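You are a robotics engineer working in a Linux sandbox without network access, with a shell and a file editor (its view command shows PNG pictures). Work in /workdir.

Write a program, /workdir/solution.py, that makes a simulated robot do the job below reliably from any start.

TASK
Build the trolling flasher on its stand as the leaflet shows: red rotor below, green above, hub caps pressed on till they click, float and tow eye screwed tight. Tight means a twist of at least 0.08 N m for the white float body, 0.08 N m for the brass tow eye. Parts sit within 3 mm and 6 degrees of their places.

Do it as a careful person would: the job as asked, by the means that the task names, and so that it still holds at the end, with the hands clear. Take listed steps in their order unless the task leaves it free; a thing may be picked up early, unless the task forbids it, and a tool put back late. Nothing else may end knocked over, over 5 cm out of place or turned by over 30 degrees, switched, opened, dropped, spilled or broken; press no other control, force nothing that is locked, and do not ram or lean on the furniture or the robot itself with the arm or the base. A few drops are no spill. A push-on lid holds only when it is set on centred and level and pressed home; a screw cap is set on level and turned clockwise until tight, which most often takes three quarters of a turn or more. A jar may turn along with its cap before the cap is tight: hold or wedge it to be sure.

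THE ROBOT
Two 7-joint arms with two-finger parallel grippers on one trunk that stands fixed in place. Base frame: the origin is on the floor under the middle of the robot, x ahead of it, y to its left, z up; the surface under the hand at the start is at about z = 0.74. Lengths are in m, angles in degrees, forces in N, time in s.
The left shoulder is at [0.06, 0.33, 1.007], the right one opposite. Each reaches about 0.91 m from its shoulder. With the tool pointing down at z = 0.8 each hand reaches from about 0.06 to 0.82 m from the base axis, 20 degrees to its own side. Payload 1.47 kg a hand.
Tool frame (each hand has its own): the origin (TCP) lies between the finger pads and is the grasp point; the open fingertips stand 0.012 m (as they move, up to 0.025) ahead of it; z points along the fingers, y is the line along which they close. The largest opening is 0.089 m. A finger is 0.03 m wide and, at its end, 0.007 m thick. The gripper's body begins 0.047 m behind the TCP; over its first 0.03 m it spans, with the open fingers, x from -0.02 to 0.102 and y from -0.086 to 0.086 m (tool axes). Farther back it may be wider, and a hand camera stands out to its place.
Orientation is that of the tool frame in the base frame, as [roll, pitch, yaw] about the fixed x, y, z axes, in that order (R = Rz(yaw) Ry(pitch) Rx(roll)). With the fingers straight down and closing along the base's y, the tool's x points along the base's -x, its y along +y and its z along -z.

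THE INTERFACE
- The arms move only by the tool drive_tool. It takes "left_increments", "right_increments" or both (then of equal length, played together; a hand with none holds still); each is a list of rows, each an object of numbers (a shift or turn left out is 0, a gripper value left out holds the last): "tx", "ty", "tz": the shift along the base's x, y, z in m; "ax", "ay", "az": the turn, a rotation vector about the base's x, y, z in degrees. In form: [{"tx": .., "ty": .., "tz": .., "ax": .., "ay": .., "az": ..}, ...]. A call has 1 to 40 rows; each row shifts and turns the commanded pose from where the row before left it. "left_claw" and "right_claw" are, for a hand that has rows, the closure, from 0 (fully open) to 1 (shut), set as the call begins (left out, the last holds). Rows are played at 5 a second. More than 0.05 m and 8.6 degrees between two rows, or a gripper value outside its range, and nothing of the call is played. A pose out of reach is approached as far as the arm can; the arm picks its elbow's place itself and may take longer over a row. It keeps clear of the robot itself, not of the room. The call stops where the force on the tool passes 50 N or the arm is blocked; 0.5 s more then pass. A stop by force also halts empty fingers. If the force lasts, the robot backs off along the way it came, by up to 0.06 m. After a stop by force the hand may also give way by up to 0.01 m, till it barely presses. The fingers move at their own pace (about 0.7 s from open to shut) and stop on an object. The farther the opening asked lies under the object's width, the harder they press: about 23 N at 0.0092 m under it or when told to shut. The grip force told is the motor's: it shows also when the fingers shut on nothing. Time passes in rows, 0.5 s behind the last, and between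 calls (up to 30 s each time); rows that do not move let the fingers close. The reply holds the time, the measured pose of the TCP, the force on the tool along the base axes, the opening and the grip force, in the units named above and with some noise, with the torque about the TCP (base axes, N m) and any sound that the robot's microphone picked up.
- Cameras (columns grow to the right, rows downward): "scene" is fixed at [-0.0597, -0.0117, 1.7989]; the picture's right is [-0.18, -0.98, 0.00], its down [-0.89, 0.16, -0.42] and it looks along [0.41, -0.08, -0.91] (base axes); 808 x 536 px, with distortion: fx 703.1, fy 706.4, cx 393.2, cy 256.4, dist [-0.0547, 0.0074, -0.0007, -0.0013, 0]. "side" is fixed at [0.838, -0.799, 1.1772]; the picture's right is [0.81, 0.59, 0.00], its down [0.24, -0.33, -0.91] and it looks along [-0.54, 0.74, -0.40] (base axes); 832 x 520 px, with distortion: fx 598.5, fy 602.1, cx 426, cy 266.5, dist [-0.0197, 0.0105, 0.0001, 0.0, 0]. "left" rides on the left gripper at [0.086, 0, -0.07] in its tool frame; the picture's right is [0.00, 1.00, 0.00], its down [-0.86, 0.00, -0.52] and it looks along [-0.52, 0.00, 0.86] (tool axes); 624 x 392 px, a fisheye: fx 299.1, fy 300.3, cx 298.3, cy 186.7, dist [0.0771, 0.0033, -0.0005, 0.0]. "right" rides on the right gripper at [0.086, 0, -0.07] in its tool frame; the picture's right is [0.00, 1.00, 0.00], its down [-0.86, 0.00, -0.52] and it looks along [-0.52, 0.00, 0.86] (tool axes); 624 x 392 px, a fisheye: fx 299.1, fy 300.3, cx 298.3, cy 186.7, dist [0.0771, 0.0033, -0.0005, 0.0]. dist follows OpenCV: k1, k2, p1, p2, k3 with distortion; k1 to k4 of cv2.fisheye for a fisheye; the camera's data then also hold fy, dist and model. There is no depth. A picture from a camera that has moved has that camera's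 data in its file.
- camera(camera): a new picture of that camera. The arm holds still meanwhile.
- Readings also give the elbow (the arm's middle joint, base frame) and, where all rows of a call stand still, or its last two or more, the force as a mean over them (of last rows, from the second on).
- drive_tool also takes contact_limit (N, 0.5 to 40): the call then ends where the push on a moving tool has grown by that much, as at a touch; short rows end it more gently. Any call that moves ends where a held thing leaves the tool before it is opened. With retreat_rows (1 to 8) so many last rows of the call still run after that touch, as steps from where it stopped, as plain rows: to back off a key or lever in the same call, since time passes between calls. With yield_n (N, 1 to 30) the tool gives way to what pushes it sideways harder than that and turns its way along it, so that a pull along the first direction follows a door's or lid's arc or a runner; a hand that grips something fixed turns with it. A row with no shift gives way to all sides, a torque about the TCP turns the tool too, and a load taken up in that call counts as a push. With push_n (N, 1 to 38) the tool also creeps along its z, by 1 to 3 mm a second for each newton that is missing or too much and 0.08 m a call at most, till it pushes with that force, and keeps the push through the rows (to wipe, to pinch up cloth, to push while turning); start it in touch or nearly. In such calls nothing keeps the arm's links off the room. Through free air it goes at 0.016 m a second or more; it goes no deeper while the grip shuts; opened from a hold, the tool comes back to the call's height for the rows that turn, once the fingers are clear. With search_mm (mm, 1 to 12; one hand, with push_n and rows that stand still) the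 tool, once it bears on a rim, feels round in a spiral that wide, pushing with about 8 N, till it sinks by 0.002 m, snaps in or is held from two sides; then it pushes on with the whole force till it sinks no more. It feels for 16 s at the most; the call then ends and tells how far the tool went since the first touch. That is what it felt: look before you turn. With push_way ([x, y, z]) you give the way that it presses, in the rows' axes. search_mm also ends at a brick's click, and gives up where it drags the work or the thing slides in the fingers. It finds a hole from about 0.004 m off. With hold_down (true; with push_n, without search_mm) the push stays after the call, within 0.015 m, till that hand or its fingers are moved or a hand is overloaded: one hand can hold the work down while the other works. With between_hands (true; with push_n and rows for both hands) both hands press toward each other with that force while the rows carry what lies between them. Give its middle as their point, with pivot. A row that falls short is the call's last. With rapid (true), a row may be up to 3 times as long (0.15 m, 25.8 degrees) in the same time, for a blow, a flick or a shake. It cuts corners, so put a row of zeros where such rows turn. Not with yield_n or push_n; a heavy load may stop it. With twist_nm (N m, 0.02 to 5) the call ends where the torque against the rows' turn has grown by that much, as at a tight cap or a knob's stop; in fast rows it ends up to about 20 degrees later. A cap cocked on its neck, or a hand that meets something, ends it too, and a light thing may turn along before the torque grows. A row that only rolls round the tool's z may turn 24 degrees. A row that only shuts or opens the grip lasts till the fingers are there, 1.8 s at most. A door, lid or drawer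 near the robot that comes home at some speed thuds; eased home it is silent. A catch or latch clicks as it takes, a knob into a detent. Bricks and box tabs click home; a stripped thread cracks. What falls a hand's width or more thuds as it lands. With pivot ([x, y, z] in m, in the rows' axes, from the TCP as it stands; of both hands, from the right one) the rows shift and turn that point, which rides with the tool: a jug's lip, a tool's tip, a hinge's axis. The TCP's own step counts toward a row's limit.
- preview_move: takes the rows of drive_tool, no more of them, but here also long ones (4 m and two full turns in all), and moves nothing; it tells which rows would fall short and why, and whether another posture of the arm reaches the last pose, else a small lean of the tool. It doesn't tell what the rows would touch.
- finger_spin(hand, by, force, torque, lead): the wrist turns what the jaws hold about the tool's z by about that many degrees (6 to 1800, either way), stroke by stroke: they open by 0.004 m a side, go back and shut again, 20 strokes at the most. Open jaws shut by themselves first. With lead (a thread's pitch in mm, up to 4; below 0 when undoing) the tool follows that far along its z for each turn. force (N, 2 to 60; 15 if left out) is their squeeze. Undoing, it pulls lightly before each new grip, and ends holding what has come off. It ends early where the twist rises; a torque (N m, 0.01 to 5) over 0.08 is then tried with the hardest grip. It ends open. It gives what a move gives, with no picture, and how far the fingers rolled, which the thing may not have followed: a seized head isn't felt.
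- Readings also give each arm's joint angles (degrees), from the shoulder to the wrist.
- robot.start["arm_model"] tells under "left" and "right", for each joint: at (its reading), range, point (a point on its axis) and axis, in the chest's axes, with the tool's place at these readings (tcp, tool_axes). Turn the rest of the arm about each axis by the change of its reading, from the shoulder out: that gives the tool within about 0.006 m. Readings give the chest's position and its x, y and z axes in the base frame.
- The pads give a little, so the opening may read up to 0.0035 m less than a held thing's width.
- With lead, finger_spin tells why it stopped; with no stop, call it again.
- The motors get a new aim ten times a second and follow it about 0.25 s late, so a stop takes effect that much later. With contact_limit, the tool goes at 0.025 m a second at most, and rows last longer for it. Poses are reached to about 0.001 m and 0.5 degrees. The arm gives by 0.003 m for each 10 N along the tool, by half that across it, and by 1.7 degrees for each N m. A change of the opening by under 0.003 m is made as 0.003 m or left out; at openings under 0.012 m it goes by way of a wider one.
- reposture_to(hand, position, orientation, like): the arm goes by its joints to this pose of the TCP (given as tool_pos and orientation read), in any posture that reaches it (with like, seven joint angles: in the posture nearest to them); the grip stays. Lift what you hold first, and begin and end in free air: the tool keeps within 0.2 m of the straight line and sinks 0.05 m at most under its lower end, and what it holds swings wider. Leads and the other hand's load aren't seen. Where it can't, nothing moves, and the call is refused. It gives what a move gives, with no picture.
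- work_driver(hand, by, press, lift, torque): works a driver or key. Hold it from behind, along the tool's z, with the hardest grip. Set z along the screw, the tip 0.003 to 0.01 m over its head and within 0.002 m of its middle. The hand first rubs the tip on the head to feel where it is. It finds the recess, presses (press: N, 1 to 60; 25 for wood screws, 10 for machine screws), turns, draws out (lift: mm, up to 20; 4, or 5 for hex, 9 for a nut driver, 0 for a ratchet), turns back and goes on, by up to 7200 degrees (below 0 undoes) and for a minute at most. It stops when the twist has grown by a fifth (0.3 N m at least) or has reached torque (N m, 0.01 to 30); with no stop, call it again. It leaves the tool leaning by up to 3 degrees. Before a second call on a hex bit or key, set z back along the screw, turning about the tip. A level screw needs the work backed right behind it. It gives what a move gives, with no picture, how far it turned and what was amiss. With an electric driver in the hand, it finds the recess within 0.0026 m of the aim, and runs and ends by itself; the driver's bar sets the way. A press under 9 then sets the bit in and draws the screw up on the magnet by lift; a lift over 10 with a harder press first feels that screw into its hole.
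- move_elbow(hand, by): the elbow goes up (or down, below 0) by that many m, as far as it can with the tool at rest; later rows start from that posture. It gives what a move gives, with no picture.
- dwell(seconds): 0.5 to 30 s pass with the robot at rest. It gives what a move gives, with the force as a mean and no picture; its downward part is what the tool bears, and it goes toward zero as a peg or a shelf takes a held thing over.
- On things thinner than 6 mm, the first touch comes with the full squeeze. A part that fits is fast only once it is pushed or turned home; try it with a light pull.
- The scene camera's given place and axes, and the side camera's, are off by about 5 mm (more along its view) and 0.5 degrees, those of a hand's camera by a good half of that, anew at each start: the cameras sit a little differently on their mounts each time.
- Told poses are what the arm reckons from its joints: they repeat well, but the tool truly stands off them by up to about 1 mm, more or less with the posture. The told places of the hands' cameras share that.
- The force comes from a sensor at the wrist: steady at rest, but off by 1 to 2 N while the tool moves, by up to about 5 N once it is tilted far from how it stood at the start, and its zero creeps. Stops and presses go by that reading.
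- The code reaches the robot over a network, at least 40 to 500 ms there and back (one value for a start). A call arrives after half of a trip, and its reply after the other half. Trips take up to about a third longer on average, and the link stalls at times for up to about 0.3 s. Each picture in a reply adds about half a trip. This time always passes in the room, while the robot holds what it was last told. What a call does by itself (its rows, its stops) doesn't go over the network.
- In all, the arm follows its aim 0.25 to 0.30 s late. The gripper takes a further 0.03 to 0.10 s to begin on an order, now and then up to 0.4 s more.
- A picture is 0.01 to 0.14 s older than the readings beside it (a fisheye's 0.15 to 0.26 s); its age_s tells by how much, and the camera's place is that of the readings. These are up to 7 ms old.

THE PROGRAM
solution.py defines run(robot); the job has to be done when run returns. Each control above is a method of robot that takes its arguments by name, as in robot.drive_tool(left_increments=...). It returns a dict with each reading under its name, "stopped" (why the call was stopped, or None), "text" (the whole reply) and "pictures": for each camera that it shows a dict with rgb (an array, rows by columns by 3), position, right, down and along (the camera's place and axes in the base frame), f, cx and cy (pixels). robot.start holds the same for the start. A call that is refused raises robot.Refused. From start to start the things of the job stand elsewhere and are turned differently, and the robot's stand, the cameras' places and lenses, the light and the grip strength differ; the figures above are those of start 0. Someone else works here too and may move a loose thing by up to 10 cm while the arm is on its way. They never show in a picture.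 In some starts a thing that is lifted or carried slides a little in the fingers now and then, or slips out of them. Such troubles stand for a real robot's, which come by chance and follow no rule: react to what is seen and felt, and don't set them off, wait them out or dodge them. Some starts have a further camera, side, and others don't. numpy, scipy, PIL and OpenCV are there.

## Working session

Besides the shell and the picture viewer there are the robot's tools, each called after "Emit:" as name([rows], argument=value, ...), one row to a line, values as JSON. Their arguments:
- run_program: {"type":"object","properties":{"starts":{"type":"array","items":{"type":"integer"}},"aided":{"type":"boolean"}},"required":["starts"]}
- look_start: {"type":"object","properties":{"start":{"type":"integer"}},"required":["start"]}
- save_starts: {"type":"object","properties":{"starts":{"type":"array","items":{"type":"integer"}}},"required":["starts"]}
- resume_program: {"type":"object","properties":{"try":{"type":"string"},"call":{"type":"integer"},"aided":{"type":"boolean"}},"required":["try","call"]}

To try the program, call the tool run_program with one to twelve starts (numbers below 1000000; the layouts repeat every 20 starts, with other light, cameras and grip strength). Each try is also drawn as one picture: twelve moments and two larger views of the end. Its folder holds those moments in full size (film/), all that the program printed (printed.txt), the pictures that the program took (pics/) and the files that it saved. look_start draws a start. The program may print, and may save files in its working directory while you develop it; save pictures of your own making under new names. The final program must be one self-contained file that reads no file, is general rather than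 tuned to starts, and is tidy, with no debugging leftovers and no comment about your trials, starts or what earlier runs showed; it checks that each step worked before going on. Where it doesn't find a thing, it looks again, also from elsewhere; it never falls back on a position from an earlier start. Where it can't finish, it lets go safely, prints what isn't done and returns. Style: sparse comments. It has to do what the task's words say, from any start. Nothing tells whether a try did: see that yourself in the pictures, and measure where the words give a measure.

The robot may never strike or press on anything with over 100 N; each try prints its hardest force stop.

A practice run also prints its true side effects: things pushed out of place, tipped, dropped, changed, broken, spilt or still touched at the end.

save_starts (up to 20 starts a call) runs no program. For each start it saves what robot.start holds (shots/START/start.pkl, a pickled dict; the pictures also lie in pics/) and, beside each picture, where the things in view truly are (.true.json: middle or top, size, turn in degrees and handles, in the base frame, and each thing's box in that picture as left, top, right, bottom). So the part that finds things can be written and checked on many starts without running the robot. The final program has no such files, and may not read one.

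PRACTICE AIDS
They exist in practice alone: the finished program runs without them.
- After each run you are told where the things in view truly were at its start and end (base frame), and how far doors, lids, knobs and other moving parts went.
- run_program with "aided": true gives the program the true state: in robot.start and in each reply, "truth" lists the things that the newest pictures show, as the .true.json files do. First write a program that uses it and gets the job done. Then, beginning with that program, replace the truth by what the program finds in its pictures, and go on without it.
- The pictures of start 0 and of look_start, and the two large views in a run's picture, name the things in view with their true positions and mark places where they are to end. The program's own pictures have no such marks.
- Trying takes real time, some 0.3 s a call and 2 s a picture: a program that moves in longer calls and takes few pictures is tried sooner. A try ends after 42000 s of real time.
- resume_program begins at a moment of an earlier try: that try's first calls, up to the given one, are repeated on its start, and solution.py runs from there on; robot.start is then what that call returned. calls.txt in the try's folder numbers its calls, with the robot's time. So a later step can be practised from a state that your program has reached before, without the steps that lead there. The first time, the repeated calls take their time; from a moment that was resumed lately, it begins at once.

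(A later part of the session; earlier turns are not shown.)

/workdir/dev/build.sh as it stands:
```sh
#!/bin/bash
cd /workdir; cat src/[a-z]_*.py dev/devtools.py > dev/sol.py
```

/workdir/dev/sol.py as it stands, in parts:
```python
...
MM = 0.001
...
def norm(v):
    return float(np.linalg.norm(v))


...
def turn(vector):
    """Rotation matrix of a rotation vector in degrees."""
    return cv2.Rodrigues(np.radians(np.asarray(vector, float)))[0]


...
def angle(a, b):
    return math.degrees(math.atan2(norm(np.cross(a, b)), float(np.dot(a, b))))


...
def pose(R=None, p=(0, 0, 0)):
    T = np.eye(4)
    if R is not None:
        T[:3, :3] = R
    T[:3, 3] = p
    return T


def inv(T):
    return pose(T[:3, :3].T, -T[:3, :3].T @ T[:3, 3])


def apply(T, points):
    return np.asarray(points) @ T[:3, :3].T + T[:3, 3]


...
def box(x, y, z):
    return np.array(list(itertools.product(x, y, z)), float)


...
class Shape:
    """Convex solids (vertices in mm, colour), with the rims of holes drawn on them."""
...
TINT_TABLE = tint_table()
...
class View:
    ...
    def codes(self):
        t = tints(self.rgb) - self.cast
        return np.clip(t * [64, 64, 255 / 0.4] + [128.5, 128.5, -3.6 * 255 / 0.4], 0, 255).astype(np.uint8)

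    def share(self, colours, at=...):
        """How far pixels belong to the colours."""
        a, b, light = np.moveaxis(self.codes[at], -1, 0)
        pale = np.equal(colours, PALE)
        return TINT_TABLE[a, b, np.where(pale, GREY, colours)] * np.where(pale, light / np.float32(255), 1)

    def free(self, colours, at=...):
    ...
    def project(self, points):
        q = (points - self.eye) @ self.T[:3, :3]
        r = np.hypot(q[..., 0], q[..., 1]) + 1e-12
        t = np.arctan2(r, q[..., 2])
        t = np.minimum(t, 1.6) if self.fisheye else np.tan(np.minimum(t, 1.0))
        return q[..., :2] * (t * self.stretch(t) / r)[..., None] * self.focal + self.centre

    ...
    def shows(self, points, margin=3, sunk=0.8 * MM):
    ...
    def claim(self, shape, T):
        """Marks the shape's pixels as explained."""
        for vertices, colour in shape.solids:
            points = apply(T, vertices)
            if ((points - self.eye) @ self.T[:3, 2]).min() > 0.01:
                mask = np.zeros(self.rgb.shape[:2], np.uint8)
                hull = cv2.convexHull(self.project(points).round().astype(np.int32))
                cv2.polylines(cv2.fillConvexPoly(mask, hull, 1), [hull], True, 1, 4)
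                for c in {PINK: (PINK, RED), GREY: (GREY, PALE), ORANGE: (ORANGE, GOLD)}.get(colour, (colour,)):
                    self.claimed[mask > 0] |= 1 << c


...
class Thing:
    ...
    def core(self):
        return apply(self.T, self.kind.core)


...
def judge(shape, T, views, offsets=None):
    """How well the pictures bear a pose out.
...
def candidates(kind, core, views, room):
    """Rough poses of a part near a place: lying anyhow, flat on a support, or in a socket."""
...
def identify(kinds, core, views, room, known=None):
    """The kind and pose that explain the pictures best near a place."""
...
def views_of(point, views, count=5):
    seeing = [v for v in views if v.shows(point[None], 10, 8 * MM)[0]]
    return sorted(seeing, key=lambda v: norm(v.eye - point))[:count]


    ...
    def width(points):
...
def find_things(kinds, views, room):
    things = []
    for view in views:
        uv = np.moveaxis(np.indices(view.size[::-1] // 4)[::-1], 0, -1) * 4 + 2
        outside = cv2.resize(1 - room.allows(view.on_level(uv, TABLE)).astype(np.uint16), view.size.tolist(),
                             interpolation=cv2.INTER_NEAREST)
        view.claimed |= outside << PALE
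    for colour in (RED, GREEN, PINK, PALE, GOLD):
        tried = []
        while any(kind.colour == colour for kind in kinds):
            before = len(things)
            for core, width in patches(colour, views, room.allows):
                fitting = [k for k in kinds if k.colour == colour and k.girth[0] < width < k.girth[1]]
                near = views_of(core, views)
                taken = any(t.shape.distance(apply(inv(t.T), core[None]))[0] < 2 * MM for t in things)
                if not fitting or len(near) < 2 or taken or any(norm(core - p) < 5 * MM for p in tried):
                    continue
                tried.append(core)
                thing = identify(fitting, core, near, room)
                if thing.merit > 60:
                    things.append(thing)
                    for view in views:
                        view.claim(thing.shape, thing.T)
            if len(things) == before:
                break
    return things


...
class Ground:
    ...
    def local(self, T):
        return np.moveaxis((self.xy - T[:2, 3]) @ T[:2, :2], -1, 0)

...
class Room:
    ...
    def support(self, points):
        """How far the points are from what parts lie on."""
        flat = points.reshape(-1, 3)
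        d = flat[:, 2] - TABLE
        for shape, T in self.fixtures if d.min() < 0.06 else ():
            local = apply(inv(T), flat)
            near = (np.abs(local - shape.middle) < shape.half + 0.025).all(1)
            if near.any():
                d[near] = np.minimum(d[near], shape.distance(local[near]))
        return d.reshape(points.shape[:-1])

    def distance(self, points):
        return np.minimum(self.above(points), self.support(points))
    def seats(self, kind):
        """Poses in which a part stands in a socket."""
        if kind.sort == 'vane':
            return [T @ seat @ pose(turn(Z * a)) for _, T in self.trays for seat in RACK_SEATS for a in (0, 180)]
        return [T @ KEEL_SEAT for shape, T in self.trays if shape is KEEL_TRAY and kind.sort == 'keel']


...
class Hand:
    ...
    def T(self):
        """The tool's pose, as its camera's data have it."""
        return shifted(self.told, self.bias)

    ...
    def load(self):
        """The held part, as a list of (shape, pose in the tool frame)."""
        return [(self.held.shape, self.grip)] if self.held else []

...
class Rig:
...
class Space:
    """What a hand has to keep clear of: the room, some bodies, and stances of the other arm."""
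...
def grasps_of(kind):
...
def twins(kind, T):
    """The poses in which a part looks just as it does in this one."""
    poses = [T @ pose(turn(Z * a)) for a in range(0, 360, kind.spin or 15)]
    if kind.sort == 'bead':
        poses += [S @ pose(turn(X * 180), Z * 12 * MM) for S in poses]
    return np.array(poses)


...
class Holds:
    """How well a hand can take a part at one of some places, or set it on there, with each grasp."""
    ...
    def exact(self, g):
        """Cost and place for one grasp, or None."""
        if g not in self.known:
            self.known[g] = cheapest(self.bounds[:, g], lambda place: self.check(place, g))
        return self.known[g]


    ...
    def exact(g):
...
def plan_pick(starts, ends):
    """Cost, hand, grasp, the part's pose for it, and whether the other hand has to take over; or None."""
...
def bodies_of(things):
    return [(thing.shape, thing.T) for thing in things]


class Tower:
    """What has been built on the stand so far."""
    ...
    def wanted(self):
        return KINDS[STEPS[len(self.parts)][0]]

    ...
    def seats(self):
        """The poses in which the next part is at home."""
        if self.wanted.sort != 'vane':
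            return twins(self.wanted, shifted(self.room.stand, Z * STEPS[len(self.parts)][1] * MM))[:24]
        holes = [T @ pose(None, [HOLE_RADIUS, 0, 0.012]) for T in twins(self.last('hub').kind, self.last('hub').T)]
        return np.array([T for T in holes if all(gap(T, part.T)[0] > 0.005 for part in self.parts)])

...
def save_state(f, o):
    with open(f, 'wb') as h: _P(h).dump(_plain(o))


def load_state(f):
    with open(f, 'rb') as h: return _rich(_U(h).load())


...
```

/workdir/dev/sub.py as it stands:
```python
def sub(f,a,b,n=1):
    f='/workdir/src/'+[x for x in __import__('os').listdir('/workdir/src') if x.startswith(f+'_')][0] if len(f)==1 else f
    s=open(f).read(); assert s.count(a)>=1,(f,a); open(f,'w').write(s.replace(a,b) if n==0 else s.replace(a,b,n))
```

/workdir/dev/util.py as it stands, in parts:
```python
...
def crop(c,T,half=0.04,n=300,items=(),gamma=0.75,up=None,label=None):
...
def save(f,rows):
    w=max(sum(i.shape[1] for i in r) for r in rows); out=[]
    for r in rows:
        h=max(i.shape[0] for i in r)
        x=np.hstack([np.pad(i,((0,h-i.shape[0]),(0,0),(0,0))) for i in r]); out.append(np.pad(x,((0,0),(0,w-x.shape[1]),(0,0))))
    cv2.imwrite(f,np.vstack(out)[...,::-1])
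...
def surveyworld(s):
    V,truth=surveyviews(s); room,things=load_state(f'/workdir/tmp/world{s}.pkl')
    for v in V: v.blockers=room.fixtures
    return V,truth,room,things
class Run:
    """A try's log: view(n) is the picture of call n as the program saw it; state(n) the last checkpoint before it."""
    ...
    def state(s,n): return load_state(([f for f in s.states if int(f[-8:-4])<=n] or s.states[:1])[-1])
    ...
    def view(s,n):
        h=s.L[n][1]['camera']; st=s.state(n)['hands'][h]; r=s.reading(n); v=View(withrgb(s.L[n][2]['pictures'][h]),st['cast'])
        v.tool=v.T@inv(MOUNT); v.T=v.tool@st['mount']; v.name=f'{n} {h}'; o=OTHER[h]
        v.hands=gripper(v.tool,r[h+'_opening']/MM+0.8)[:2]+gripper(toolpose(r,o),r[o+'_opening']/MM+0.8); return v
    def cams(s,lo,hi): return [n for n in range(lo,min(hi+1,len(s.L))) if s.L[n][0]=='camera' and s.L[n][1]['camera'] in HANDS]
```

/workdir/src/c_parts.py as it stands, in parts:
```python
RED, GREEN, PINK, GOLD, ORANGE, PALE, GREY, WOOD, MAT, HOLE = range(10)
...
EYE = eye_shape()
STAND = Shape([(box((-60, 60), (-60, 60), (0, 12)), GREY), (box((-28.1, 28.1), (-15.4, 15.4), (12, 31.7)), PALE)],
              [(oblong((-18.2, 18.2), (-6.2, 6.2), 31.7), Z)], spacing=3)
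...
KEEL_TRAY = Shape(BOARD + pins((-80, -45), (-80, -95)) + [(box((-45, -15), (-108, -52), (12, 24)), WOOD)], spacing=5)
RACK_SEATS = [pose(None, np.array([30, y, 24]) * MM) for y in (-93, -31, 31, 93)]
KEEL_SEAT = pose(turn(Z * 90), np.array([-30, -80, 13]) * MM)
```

```bash
cd /workdir && export OMP_NUM_THREADS=1 && cat > tmp/l1.py <<'EOF'
import sys; sys.path.insert(0,'/workdir/dev')
from util import *
rows=[]
for run in('011_start5','011_start2','011_start4'):
    R=Run(run); st=R.state(30); e=max([t for t in st['loose'] if t.kind.name=='eye'],key=lambda t:t.merit); print(run,e.core,angle(e.T[:3,2],Z),e.lie,e.merit)
    c=[]
    for n in R.cams(0,400):
        p=R.L[n][2]['pictures'][R.L[n][1]['camera']]; d=e.core-np.array(p['position'])
        if angle(d,p['along'])<42: c.append((norm(d),n))
    V=[]
    for d,n in sorted(c)[:40]:
        v=R.view(n)
        if v.shows(e.core[None],25)[0] and all(angle(v.eye-e.core,w.eye-e.core)>12 for w in V): V.append(v)
    rows.append([crop(v,e.core,0.024,280,[(EYE,e.T)]*(k==0)) for k,v in enumerate(V[:5])])
save('tmp/a.jpg',rows)
EOF
python tmp/l1.py; cat tmp/p1.py
```

```text
011_start5 [ 0.414 -0.135  0.757] 102.7556252717928 flat 738.8824382824893
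011_start2 [ 0.399 -0.153  0.745] 102.75018651316368 flat 536.2797428364595
import sys; sys.path.insert(0,'dev')
from util import *
import sol
class FakeRobot:
    def __init__(s,n): s.start=pickle.load(open(f'shots/{n}/start.pkl','rb'))
cnt={'check':0}
_c=Holds.check
def chk(s,*a): cnt['check']+=1; return _c(s,*a)
Holds.check=chk
for s in map(int,sys.argv[1:]):
    room,loose=load_state(f'tmp/world{s}.pkl'); rig=Rig(FakeRobot(s)); tower=Tower(room); out=[]; t00=time.process_time()
    for n in range(len(STEPS)):
        kind=tower.wanted; G=grasps_of(kind); t0=time.process_time(); cnt['check']=0
        ends={h:Holds(h,G,tower.seats(),Space(room,bodies_of(loose+tower.parts)),True) for h in rig.hands.values()}
        for thing in sorted([t for t in loose if t.kind is kind],key=lambda t:-t.merit):
            sp=Space(room,bodies_of([t for t in loose+tower.parts if t is not thing]))
            starts={h:Holds(h,G,twins(kind,thing.T),sp,False) for h in rig.hands.values()}
            t1=time.process_time()
            plan=plan_pick(starts,ends)
            if plan: break
            out.append(f'  NOPLAN {kind.name} {thing.core.round(3)} tilt {angle(thing.T[:3,2],Z):.0f}')
        if not plan: out.append('FAIL'); tower.parts.append(Thing(kind,tower.seats()[0])); continue
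        c,h,g,P,ho=plan; loose.remove(thing); lean=lambda T:angle(T[:3,2],-Z)
        txt=f'{kind.name:10s} tilt {angle(thing.T[:3,2],Z):3.0f} {h.name[0]} c{c:.1f} w{G.width[g]:g} q{G.cost[g]:.1f} lean {lean(P@G.T[g]):.0f}'
        if ho:
            _,g2=taking_over(G.T[g],G.width[g],ends[h.other]); h.held,h.grip,h.opening=kind,inv(G.T[g]),G.width[g]; h.told=P@G.T[g]
            M=plan_meeting(h,G.T[g2],G.width[g2],Space(room,bodies_of(loose+tower.parts))); h.held=None
            txt+=f' HO w{G.width[g2]:g} q{G.cost[g2]:.1f} sp {angle(G.T[g][:3,2],G.T[g2][:3,2]):.0f} at {None if M is None else M[:3,3].round(2)}'
            h,g=h.other,g2
        ec,seat=ends[h].exact(g)
        out.append(txt+f' set lean {lean(seat@G.T[g]):.0f} ec {ec:.1f} | {t1-t0:.1f}+{time.process_time()-t1:.1f}s {cnt["check"]}')
        tower.parts.append(Thing(kind,seat))
    print('start',s,f'{time.process_time()-t00:.0f}s'); print('\n'.join(out))Traceback (most recent call last):
  File "/workdir/tmp/l1.py", line 5, in <module>
    R=Run(run); st=R.state(30); e=max([t for t in st['loose'] if t.kind.name=='eye'],key=lambda t:t.merit); print(run,e.core,angle(e.T[:3,2],Z),e.lie,e.merit)
                                  ~~~^^^^^^^^^^^^^^^^^^^^^^^^^^^^^^^^^^^^^^^^^^^^^^^^^^^^^^^^^^^^^^^^^^^^^
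ValueError: max() iterable argument is empty
```

View /workdir/tmp/a.jpg

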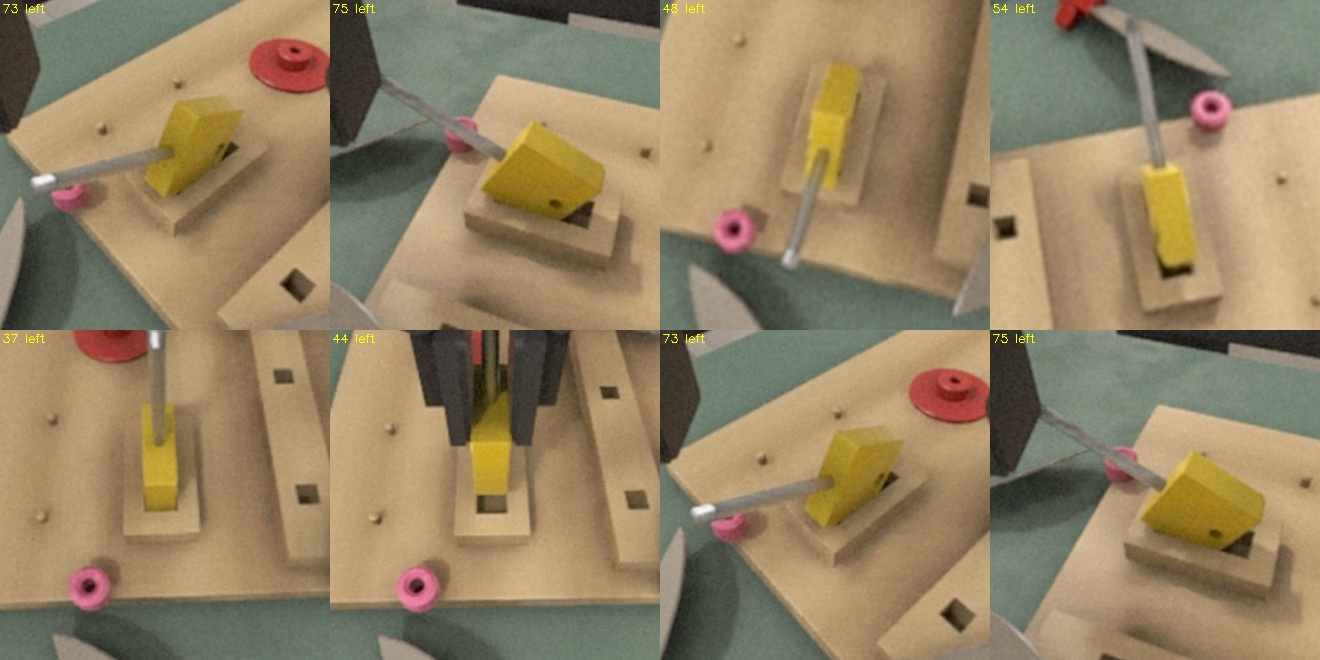

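```bash
cd /workdir && export OMP_NUM_THREADS=1 && grep -m1 survey runs/011_start4/notes.txt | cut -c1-1200; sed -i "s/e=max(\[t for t in st\['loose'\] if/e=max([t for t in (st['loose'] if run[-1]!='4' else load_state('tmp\/world4.pkl')[1]) if/" tmp/l1.py && python tmp/l1.py
```

```text
[30 t34 c27] survey [ 0.5 -0.06] 43.6 [('green hub', [437, -339, 759], 0, 2941), ('red hub', [505, 394, 755], 13, 2849), ('red cap', [439, 254, 754], 0, 1841), ('green vane', [521, -269, 768], 0, 1302), ('red vane', [520, 271, 767], 1, 1250), ('green vane', [521, -207, 768], 1, 1200), ('red vane', [401, 392, 747], 73, 1191), ('green vane', [423, -468, 754], 9, 1172), ('red vane', [474, 42, 747], 73, 1078), ('float', [355, -221, 755], 89, 1015), ('red vane', [556, 168, 758], 83, 1004), ('green cap', [336, -322, 739], 177, 971), ('green vane', [479, -421, 758], 89, 843), ('keel', [459, 160, 769], 0, 727), ('bead', [431, 113, 758], 0, 261), ('bead', [389, 350, 758], 0, 249), ('bead', [447, -264, 758], 0, 240)]
011_start5 [ 0.414 -0.135  0.757] 102.7556252717928 flat 738.8824382824893
011_start2 [ 0.399 -0.153  0.745] 102.75018651316368 flat 536.2797428364595
011_start4 [ 0.393 -0.269  0.755] 23.483992847382197 free 128.45539765027453
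```

View /workdir/tmp/a.jpg

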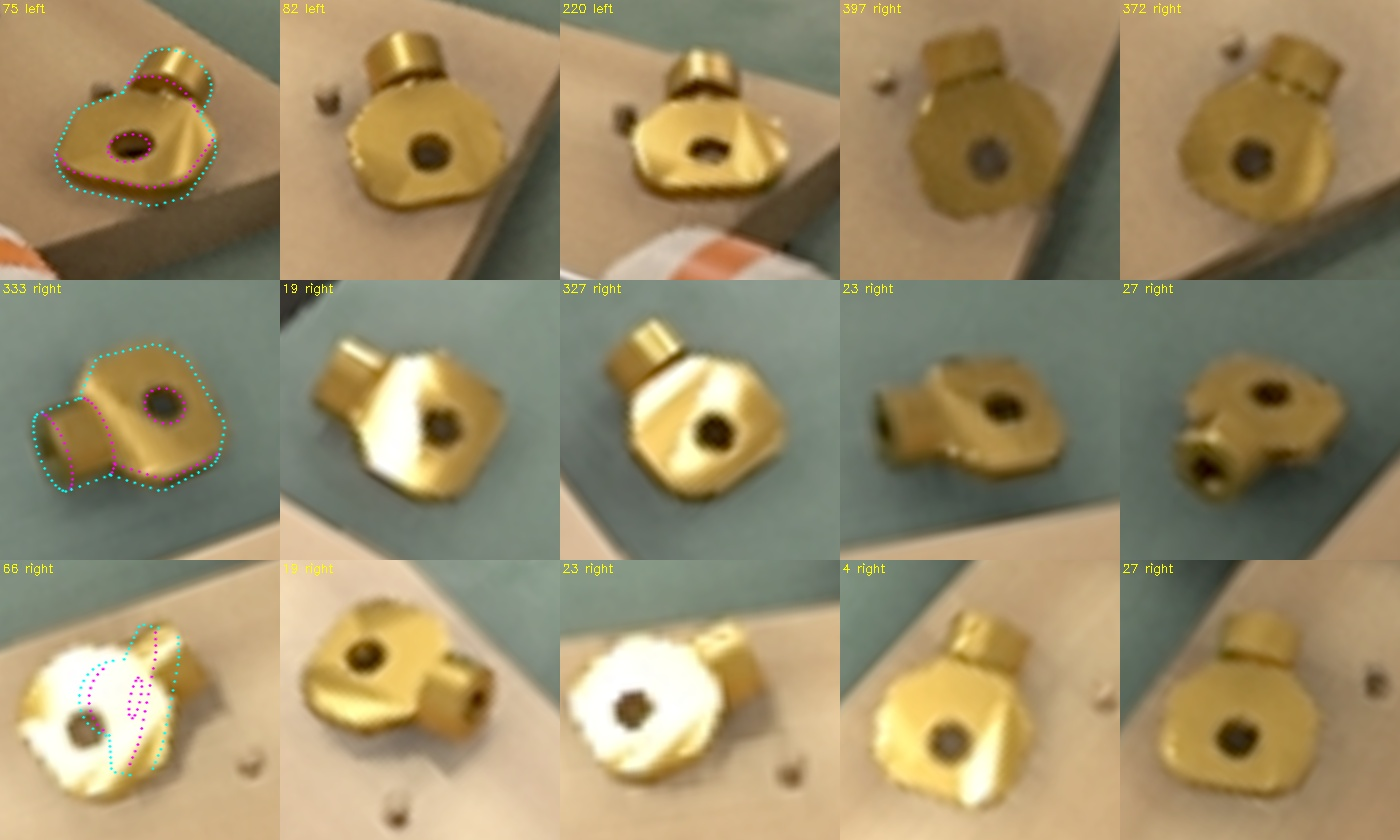

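```bash
cd /workdir && export OMP_NUM_THREADS=1 && cat tmp/d1.py; cat > tmp/l2.py <<'EOF'
import sys; sys.path.insert(0,'/workdir/dev')
from util import *
rows=[]
for s in (0,4,6,8,9,13,14,16,17,19):
    V,truth,room,things=surveyworld(s); E=[t for t in things if t.kind.name=='eye']
    print(s,[(t.core.round(3).tolist(),round(angle(t.T[:3,2],Z)),t.lie,round(t.merit)) for t in E],'clipped',[int((v.rgb[...,0]>=245).sum()) for v in V], 'cast',V[0].cast[2].round(2),V[-1].cast[2].round(2))
R=Run('011_start4'); c=np.array([0.393,-0.269,0.757])
for n in (66,23,4,19,27):
    v=R.view(n); u,w=v.project(c).astype(int); P=v.rgb[w-9:w+10:3,u-9:u+10:3].reshape(-1,3); print(n,v.cast,P[np.argsort(P.sum(1))][8::6].tolist())
EOF
python tmp/l2.py
```

```text
import sys; sys.path.insert(0,'dev')
from util import *
NAME={'red rotor hub':'red hub','green rotor hub':'green hub','red hub cap':'red cap','red leaf vane':'red vane','green leaf vane':'green vane','pink spacer bead':'bead','yellow keel weight':'keel'}
WANT={'keel':1,'bead':3,'float':1,'eye':1,'red hub':1,'green hub':1,'red cap':1,'green cap':1,'red vane':4,'green vane':4}
for s in map(int,sys.argv[1:]):
    V,truth=surveyviews(s); t0=time.process_time()
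    p=loadpic(sorted(glob.glob(surveyrun(s)+'/pics/*scene.png'))[-1]); G=Ground(V+[View(p,colour_cast([p['rgb']]))])
    room=Room(G); room.fit_trays(G.trays(),V); room.stand=fit_flat(STAND,G.stand(),V,(0,90))[1]
    ts=[t for t in truth if t['name']=='rigging stand'][0]
    msg=f"{s} trays {[int(sh is KEEL_TRAY) for sh,T in room.trays]} stand {wrap(heading(room.stand[:3,0])-ts['yaw'],180):.1f}"
    for v in V:
        v.blockers=room.fixtures; v.claim(STAND,room.stand)
    t1=time.process_time()
    things=find_things(list(KINDS.values()),V,room)
    print(msg,f'{t1-t0:.1f}s {time.process_time()-t1:.1f}s',{k:sum(t.kind.name==k for t in things)-n for k,n in WANT.items() if sum(t.kind.name==k for t in things)!=n})
    for t in truth:
        if t['name'] not in NAME: continue
        c=[x for x in things if x.kind.name==NAME[t['name']]]
        if not c: continue
        x=min(c,key=lambda x:norm(apply(x.T,x.shape.middle)-t['centre'])); e=(apply(x.T,x.shape.middle)-t['centre'])/MM; tl=angle(x.T[:3,2],Z); d=tl-t['tilt']
        if x.kind.name=='bead': d=min(abs(d),abs(180-tl-t['tilt']))
        dy=wrap(heading(x.T[:3,0])-t['yaw'],x.kind.spin) if x.kind.spin and (t['tilt']<10 or x.kind.spin==360) else 0
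        if norm(e)>3.5 or abs(d)>6 or abs(dy)>5: print('   BAD',x.kind.name,t['centre'],e,round(tl),t['tilt'],round(dy),round(x.merit),x.lie)
    save_state(f'tmp/world{s}.pkl',(room,things))
0 [([0.307, -0.269, 0.763], 72, 'free', 226)] clipped [0, 32, 1, 10, 7, 0, 533, 12131, 15489, 10326, 2264, 1953] cast 0.02 0.29
4 [([0.393, -0.269, 0.755], 23, 'free', 128)] clipped [0, 0, 16, 3, 3, 2, 593, 89, 839, 7759, 1606, 2297] cast 0.04 0.28
6 [([0.247, -0.16, 0.748], 109, 'free', 476)] clipped [0, 0, 0, 0, 15, 61, 14, 24, 44, 9, 0, 0] cast -0.13 0.03
8 [([0.376, -0.117, 0.754], 24, 'free', 186)] clipped [0, 0, 123, 0, 0, 0, 51, 45, 19, 1075, 1673, 0] cast -0.1 0.1
9 [([0.43, -0.177, 0.755], 92, 'free', 371)] clipped [0, 0, 44, 52, 0, 244, 22, 201, 0, 0, 0, 0] cast -0.09 -0.01
13 [([0.263, -0.276, 0.745], 100, 'free', 510)] clipped [0, 0, 86, 47, 0, 4, 238, 55, 0, 44, 25, 14] cast -0.2 0.13
14 [([0.378, -0.189, 0.757], 103, 'flat', 677)] clipped [0, 1, 119, 27, 1, 52, 0, 0, 0, 0, 0, 0] cast -0.16 -0.05
16 [([0.409, -0.205, 0.769], 0, 'flat', 530)] clipped [0, 0, 21, 47, 0, 83, 52, 151, 427, 626, 194, 0] cast -0.11 0.19
17 [([0.373, -0.217, 0.753], 66, 'free', 405)] clipped [0, 0, 0, 0, 0, 0, 5, 7, 0, 2, 0, 0] cast -0.16 0.0
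19 [([0.351, -0.161, 0.758], 102, 'free', 647)] clipped [53, 22, 0, 0, 13, 109, 0, 0, 18, 0, 0, 257] cast -0.07 0.04
66 [-0.021  0.003  0.324] [[117, 92, 62], [171, 144, 105], [216, 185, 116], [245, 240, 205], [255, 252, 229], [255, 255, 233], [255, 255, 247]]
23 [-0.021  0.003  0.324] [[119, 95, 65], [146, 133, 91], [193, 163, 102], [236, 216, 136], [255, 255, 199], [255, 255, 231], [254, 255, 245]]
4 [-0.021  0.003  0.324] [[157, 115, 37], [165, 127, 63], [181, 140, 53], [207, 161, 68], [218, 172, 74], [241, 190, 75], [249, 201, 99]]
19 [-0.021  0.003  0.324] [[111, 78, 44], [111, 91, 68], [167, 125, 38], [167, 134, 91], [237, 188, 76], [238, 191, 83], [242, 197, 94]]
27 [-0.021  0.003  0.324] [[107, 82, 49], [135, 100, 36], [142, 104, 40], [140, 107, 51], [150, 113, 42], [154, 116, 43], [155, 117, 48]]
```

```bash
cd /workdir && export OMP_NUM_THREADS=1 && cat > tmp/ed.py <<'EOF'
import sys; sys.path.insert(0,'dev')
from sub import sub
sub('d',"""        return np.clip(t * [64, 64, 255 / 0.4] + [128.5, 128.5, -3.6 * 255 / 0.4], 0, 255).astype(np.uint8)
""","""        t = t * [64, 64, 255 / 0.4] + [128.5, 128.5, -3.6 * 255 / 0.4]
        glare = np.minimum(self.rgb[..., 0] - 222.0, self.rgb[..., 1] - 185.0) * 12
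        return np.clip(np.dstack([t, glare]), 0, 255).astype(np.uint8)
""")
sub('d',"""        \"\"\"How far pixels belong to the colours.\"\"\"
        a, b, light = np.moveaxis(self.codes[at], -1, 0)
        pale = np.equal(colours, PALE)
        return TINT_TABLE[a, b, np.where(pale, GREY, colours)] * np.where(pale, light / np.float32(255), 1)
""","""        \"\"\"How far pixels belong to the colours. Glare counts as brass.\"\"\"
        a, b, light, glare = np.moveaxis(self.codes[at], -1, 0)
        pale = np.equal(colours, PALE)
        share = TINT_TABLE[a, b, np.where(pale, GREY, colours)] * np.where(pale, light / np.float32(255), 1)
        return np.maximum(share, np.equal(colours, GOLD) * glare / np.float32(255))
""")
sub('d',"GREY: (GREY, PALE), ORANGE","GREY: (GREY, PALE), PALE: (PALE, GOLD), ORANGE")
sub('f',"view.claimed |= outside << PALE","view.claimed |= outside << PALE | outside << GOLD")
sub('f',"fitting = [k for k in kinds if k.colour == colour and k.girth[0] < width < k.girth[1]]",
        "fitting = [k for k in kinds if k.girth[0] < width < k.girth[1]\n                           and (k.colour == colour or (k.sort, colour) == ('eye', PALE))]")
sub('c',"KEEL_SEAT = pose(turn(Z * 90), np.array([-30, -80, 13]) * MM)","""KEEL_SEAT = pose(turn(Z * 90), np.array([-30, -80, 13]) * MM)
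SLOT = Shape([(box((-20, 20), (-8, 8), (0, 22)), HOLE)], spacing=10)
SLOT_PLACES = {KEEL_TRAY: KEEL_SEAT, STAND: pose(None, Z * 16 * MM)}""")
sub('g',"""                d[near] = np.minimum(d[near], shape.distance(local[near]))
        return d.reshape(points.shape[:-1])

    def distance""","""                far = shape.distance(local[near])
                if shape in SLOT_PLACES and far.min() < 0:
                    far[(far < 0) & (SLOT.distance(apply(inv(SLOT_PLACES[shape]), local[near])) < 0)] = 0
                d[near] = np.minimum(d[near], far)
        return d.reshape(points.shape[:-1])

    def distance""")
sub('g',"for seat in RACK_SEATS for a in (0, 180)]","for seat in RACK_SEATS for a in (0, 90, 180, 270)]")
EOF
python tmp/ed.py; dev/build.sh; sed -i 's/^    save_state(f.tmp.world/    print("    ",[(t.kind.name,t.core.round(3).tolist(),round(angle(t.T[:3,2],Z)),t.lie,round(t.merit)) for t in things if t.kind.name in ("eye","float")])\n&/' tmp/d1.py; (python tmp/d1.py 0 1 2 3 4 5 6 7 8 9 > tmp/m1.txt 2>&1 & python tmp/d1.py 10 11 12 13 14 15 16 17 18 19 > tmp/m2.txt 2>&1; wait; cat tmp/m1.txt tmp/m2.txt)
```

```text
0 trays [1, 0] stand 0.2 3.2s 31.0s {'eye': 1}
   BAD bead [0.465, 0.258, 0.758] [-0.875 -0.322  1.438] 90 0 0 222 flat
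     [('float', [0.355, -0.254, 0.77], 108, 'free', 1077), ('eye', [0.347, -0.465, 0.747], 104, 'free', 111), ('eye', [0.308, -0.272, 0.757], 103, 'flat', 706)]
1 trays [1, 0] stand -0.3 2.9s 18.6s {}
     [('float', [0.335, -0.046, 0.768], 100, 'free', 1194), ('eye', [0.268, -0.066, 0.75], 82, 'free', 378)]
2 trays [1, 0] stand -0.0 3.0s 17.6s {}
   BAD green vane [0.674, -0.263, 0.752] [2.799 2.809 2.579] 17 20 2 738 free
     [('float', [0.523, -0.146, 0.768], 89, 'free', 1045), ('eye', [0.399, -0.153, 0.745], 103, 'flat', 679)]
3 trays [1, 0] stand 0.1 3.1s 20.1s {}
     [('float', [0.365, -0.119, 0.777], 0, 'flat', 708), ('eye', [0.383, -0.159, 0.757], 103, 'flat', 737)]
4 trays [1, 0] stand 0.6 3.2s 31.8s {'eye': 1}
     [('float', [0.356, -0.221, 0.756], 89, 'free', 1000), ('eye', [0.397, -0.418, 0.745], 103, 'flat', 75), ('eye', [0.394, -0.275, 0.757], 103, 'flat', 615)]
5 trays [1, 0] stand -0.1 3.3s 19.2s {}
     [('float', [0.463, -0.1, 0.756], 90, 'free', 1091), ('eye', [0.414, -0.135, 0.758], 99, 'free', 670)]
6 trays [1, 0] stand -0.0 3.5s 20.0s {}
     [('float', [0.36, -0.098, 0.757], 90, 'free', 1084), ('eye', [0.246, -0.159, 0.746], 99, 'free', 546)]
7 trays [1, 0] stand 0.3 3.2s 20.0s {}
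     [('float', [0.355, -0.239, 0.768], 90, 'free', 1116), ('eye', [0.353, -0.195, 0.757], 103, 'flat', 784)]
8 trays [1, 0] stand -0.5 3.3s 21.1s {'eye': 1}
     [('float', [0.488, -0.112, 0.769], 99, 'free', 1156), ('eye', [0.645, -0.504, 0.745], 110, 'free', 129), ('eye', [0.371, -0.114, 0.748], 147, 'free', 177)]
9 trays [1, 0] stand -0.1 3.2s 22.0s {}
     [('float', [0.515, -0.121, 0.777], 0, 'flat', 628), ('eye', [0.43, -0.177, 0.755], 93, 'free', 504)]
10 trays [1, 0] stand -0.3 3.1s 28.6s {}
     [('float', [0.365, -0.168, 0.777], 0, 'flat', 722), ('eye', [0.31, -0.202, 0.769], 0, 'flat', 518)]
11 trays [1, 0] stand -0.1 3.0s 22.4s {}
     [('float', [0.433, -0.076, 0.769], 99, 'free', 1065), ('eye', [0.32, -0.14, 0.751], 44, 'free', 155)]
12 trays [1, 0] stand -0.3 2.8s 18.3s {}
     [('float', [0.441, -0.074, 0.768], 99, 'free', 1052), ('eye', [0.371, -0.144, 0.757], 103, 'flat', 730)]
13 trays [1, 0] stand 0.5 2.8s 29.6s {}
     [('float', [0.374, -0.17, 0.768], 99, 'free', 1049), ('eye', [0.263, -0.276, 0.745], 100, 'free', 510)]
14 trays [1, 0] stand -0.2 3.2s 21.9s {}
     [('float', [0.455, -0.171, 0.777], 0, 'flat', 744), ('eye', [0.379, -0.19, 0.758], 102, 'free', 642)]
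15 trays [1, 0] stand 0.1 3.0s 20.9s {}
     [('float', [0.365, -0.12, 0.777], 0, 'flat', 690), ('eye', [0.28, -0.123, 0.757], 103, 'flat', 668)]
16 trays [1, 0] stand -0.4 3.4s 19.4s {}
     [('float', [0.464, -0.17, 0.777], 0, 'flat', 746), ('eye', [0.409, -0.205, 0.769], 0, 'flat', 538)]
17 trays [1, 0] stand -0.3 3.3s 19.9s {}
     [('float', [0.455, -0.158, 0.767], 90, 'free', 1021), ('eye', [0.373, -0.217, 0.753], 67, 'free', 406)]
18 trays [1, 0] stand -0.3 2.7s 22.2s {}
     [('float', [0.435, -0.086, 0.769], 99, 'free', 1105), ('eye', [0.316, -0.14, 0.749], 78, 'free', 382)]
19 trays [1, 0] stand 0.4 3.2s 26.3s {}
   BAD bead [0.31, -0.105, 0.758] [-0.167 -0.037  0.304] 66 0 0 135 free
     [('float', [0.365, -0.12, 0.777], 0, 'flat', 731), ('eye', [0.351, -0.161, 0.758], 102, 'free', 648)]
```

```bash
cd /workdir && export OMP_NUM_THREADS=1 && cat > tmp/l2.py <<'EOF'
import sys; sys.path.insert(0,'/workdir/dev')
from util import *
rows=[]
for s in (8,11,17,18):
    V,truth,room,things=surveyworld(s); e=max([t for t in things if t.kind.name=='eye'],key=lambda t:t.merit)
    rows.append([crop(v,e.core,0.03,250,[(EYE,e.T)]*(k<2),label=str(s)) for k,v in enumerate(views_of(e.core,V,5))])
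save('tmp/a.jpg',rows)
EOF
python tmp/l2.py
```

```text
(no output)
```

View /workdir/tmp/a.jpg

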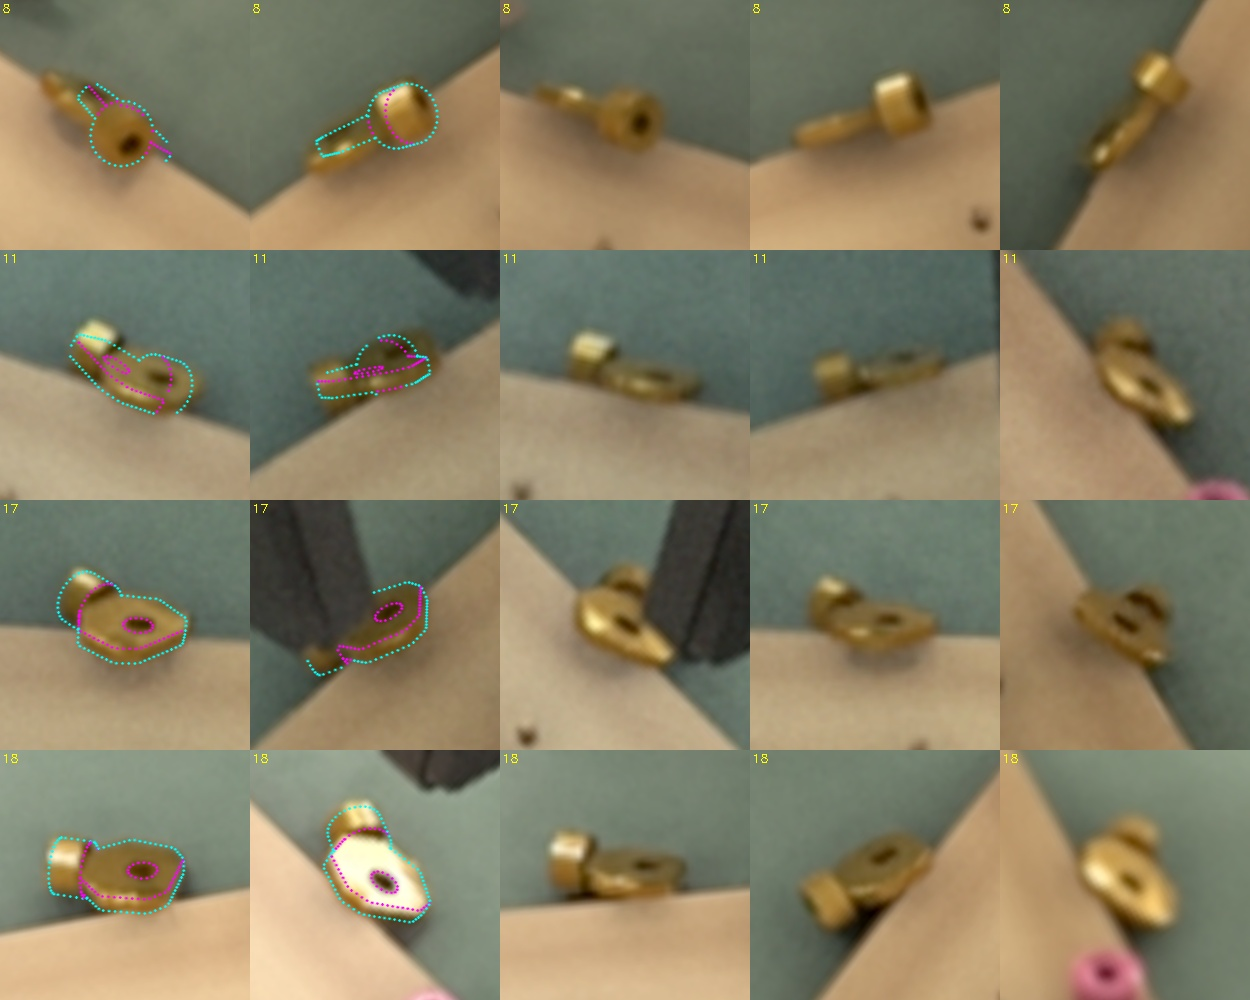

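```bash
cd /workdir && export OMP_NUM_THREADS=1 && cat > tmp/ed.py <<'EOF'
import sys; sys.path.insert(0,'dev')
from sub import sub
sub('f','''def identify(kinds, core, views, room, known=None):
    """The kind and pose that explain the pictures best near a place."""
    rough, poses = [], [(known.kind, known.T, known.lie)] if known else []
    for kind in kinds:
        found, seated = candidates(kind, core, views, room)
        rough += found
        poses += seated
    rough.sort(key=lambda r: -r[0])
    rough = [r[1:] for r in rough if r[0] >= rough[0][0] - 0.3 * abs(rough[0][0])]
    poses += [r for r in rough if r[2] == 'free'][:4] + [r for r in rough if r[2] == 'flat'][:3]
''','''def identify(kinds, core, views, room, known=None, thorough=False):
    """The kind and pose that explain the pictures best near a place."""
    rough, poses = [], [(known.kind, known.T, known.lie)] if known else []
    for kind in kinds:
        found, seated = candidates(kind, core, views, room)
        rough += found
        poses += seated
        for shift in (X, -X, Y, -Y, Z, -Z) if thorough else ():
            rough += candidates(kind, core + 7 * MM * shift, views, room)[0]
    rough.sort(key=lambda r: -r[0])
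    rough = [r[1:] for r in rough if r[0] >= rough[0][0] - 0.3 * abs(rough[0][0])]
    poses += [r for r in rough if r[2] == 'free'][:16 if thorough else 4] + [r for r in rough if r[2] == 'flat'][:3]
''')
EOF
python tmp/ed.py; dev/build.sh; cat > tmp/l2.py <<'EOF'
import sys; sys.path.insert(0,'/workdir/dev')
from util import *
rows=[]
for s in (8,11,1,17,18,9):
    V,truth,room,things=surveyworld(s); e=max([t for t in things if t.kind.name=='eye'],key=lambda t:t.merit)
    for v in V:
        for t in things:
            if t is not e: v.claim(t.shape,t.T)
    t0=time.process_time(); W=views_of(e.core,V,5); f=identify([e.kind],e.core,W,room,e,True); print(s,e.merit,f.merit,angle(f.T[:3,2],Z),judge(EYE,f.T,W)[1:3],time.process_time()-t0)
    things[things.index(e)]=f; save_state(f'tmp/world{s}.pkl',(room,things))
    if s in(8,11): rows.append([crop(v,e.core,0.03,250,[(EYE,f.T)],label=str(s)) for k,v in enumerate(W)])
save('tmp/a.jpg',rows)
EOF
python tmp/l2.py
```

```text
8 177.07916836330085 318.3362327860283 113.82405927250615 (np.float64(0.8358439975823659), np.float64(0.6010386170462562)) 2.211957143
11 155.1568399295873 351.13012368074044 83.74191374079929 (np.float64(0.7626161147530145), np.float64(0.6560907722094572)) 2.303573503
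1 378.1327793846283 378.43760310218204 81.63340337467191 (np.float64(0.8067063640592647), np.float64(0.7307353863578784)) 2.2810997619999993
17 405.88903699361117 405.8906753639624 67.21123439910669 (np.float64(0.8116421864535941), np.float64(0.7280839283971923)) 2.218367408999999
18 381.7302540111391 393.92454629036985 81.36518096313272 (np.float64(0.7786161282928192), np.float64(0.5859487482333471)) 2.465312684999999
9 503.5673693134164 506.3910640823412 92.40585086770658 (np.float64(0.8322664554093937), np.float64(0.5910932298069207)) 2.742082282
```

View /workdir/tmp/a.jpg

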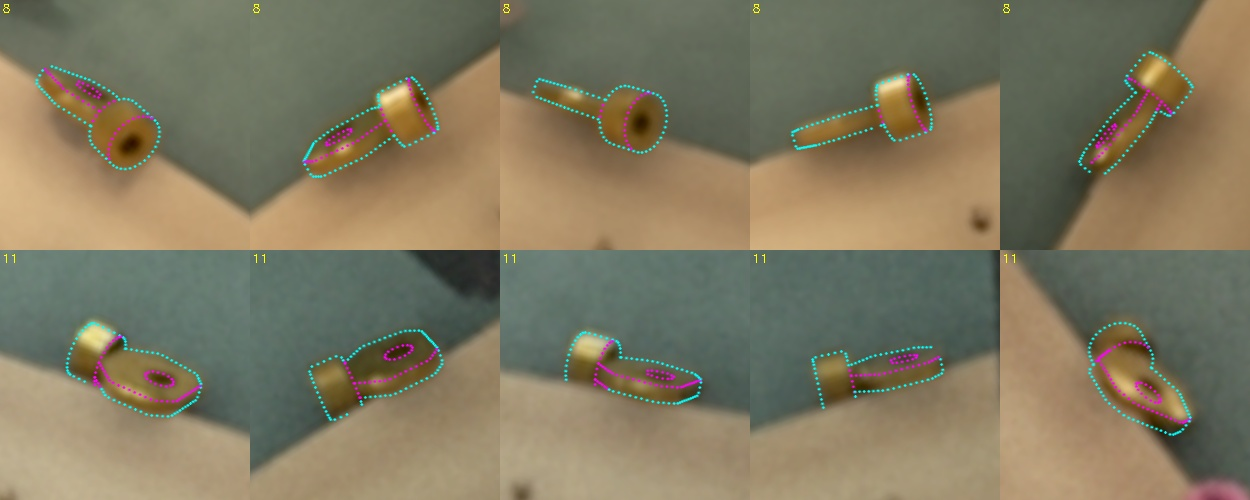

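```bash
cd /workdir && export OMP_NUM_THREADS=1 && cat > tmp/p2.py <<'EOF'
import sys; sys.path.insert(0,'dev')
from util import *
import sol
class FakeRobot:
    def __init__(s,n): s.start=pickle.load(open(f'shots/{n}/start.pkl','rb'))
for s in map(int,sys.argv[1:]):
    room,loose=load_state(f'tmp/world{s}.pkl'); rig=Rig(FakeRobot(s)); tower=Tower(room)
    while tower.wanted.name!='eye': tower.parts.append(Thing(tower.wanted,tower.seats()[0]))
    kind=tower.wanted; G=grasps_of(kind); thing=max([t for t in loose if t.kind is kind],key=lambda t:t.merit); t0=time.process_time()
    sp=Space(room,bodies_of(tower.parts))
    ends={h:Holds(h,G,tower.seats(),sp,True) for h in rig.hands.values()}
    starts={h:Holds(h,G,twins(kind,thing.T),sp,False) for h in rig.hands.values()}
    plan=plan_pick(starts,ends); txt=f'{s} tilt {angle(thing.T[:3,2],Z):.0f} roll {np.degrees(np.arcsin(thing.T[2,0])):.0f} z {thing.core[2]:.3f} '
    for h,st in starts.items():
        ok=[g for g in np.flatnonzero(np.isfinite(st.bound)) if st.exact(g)]; txt+=f'{h.name[0]}:'+str({float(w):sum(G.width[ok]==w) for w in set(G.width[ok])}).replace('np.int64','')+' '
    if plan: txt+=f'plan c{plan[0]:.1f} w{G.width[plan[2]]} q{G.cost[plan[2]]:.1f} lean {angle((plan[3]@G.T[plan[2]])[:3,2],-Z):.0f} ho {plan[4]}'
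    print(txt,f'{time.process_time()-t0:.0f}s')
print(len(G.T),{float(w):int(sum(G.width==w)) for w in set(G.width)},G.sets.sum())
EOF
python tmp/p2.py $(seq 0 19)
```

```text
0 tilt 103 roll 0 z 0.757 l:{} r:{}  0s
1 tilt 82 roll 40 z 0.750 l:{} r:{}  0s
2 tilt 103 roll 0 z 0.745 l:{14.0: (24)} r:{14.0: (28)} plan c5.0 w14 q2.5 lean 2 ho True 0s
3 tilt 103 roll 0 z 0.757 l:{} r:{}  0s
4 tilt 103 roll 0 z 0.757 l:{14.0: (7)} r:{14.0: (30)} plan c5.4 w14 q2.4 lean 2 ho True 0s
5 tilt 99 roll 3 z 0.758 l:{} r:{}  0s
6 tilt 99 roll 7 z 0.746 l:{14.0: (8)} r:{14.0: (2)} plan c6.1 w14 q2.4 lean 11 ho True 0s
7 tilt 103 roll -0 z 0.757 l:{14.0: (24)} r:{14.0: (24)} plan c5.0 w14 q2.4 lean 2 ho True 0s
8 tilt 114 roll 48 z 0.756 l:{4.0: (10), 14.0: (44)} r:{4.0: (12), 14.0: (24)} plan c4.7 w14 q1.9 lean 12 ho True 1s
9 tilt 92 roll 0 z 0.755 l:{14.0: (12)} r:{14.0: (12)} plan c5.7 w14 q2.4 lean 2 ho True 0s
10 tilt 0 roll -0 z 0.769 l:{4.0: (770), 14.0: (34)} r:{4.0: (1197), 14.0: (36)} plan c0.7 w4 q0.4 lean 0 ho False 12s
11 tilt 84 roll -39 z 0.749 l:{} r:{}  0s
12 tilt 103 roll 0 z 0.757 l:{} r:{}  0s
13 tilt 100 roll 0 z 0.745 l:{} r:{}  0s
14 tilt 102 roll 1 z 0.758 l:{14.0: (10)} r:{14.0: (26)} plan c5.3 w14 q2.3 lean 12 ho True 0s
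15 tilt 103 roll 0 z 0.757 l:{14.0: (80)} r:{14.0: (60)} plan c4.8 w14 q2.4 lean 13 ho True 1s
16 tilt 0 roll -0 z 0.769 l:{4.0: (1134), 14.0: (39)} r:{4.0: (1295), 14.0: (40)} plan c0.4 w4 q0.4 lean 0 ho False 12s
17 tilt 67 roll -25 z 0.754 l:{} r:{}  0s
18 tilt 81 roll -34 z 0.750 l:{} r:{}  0s
19 tilt 102 roll -1 z 0.758 l:{14.0: (24)} r:{14.0: (24)} plan c4.9 w14 q2.4 lean 12 ho True 0s
5182 {4.0: 2448, 14.0: 2734} 4
```

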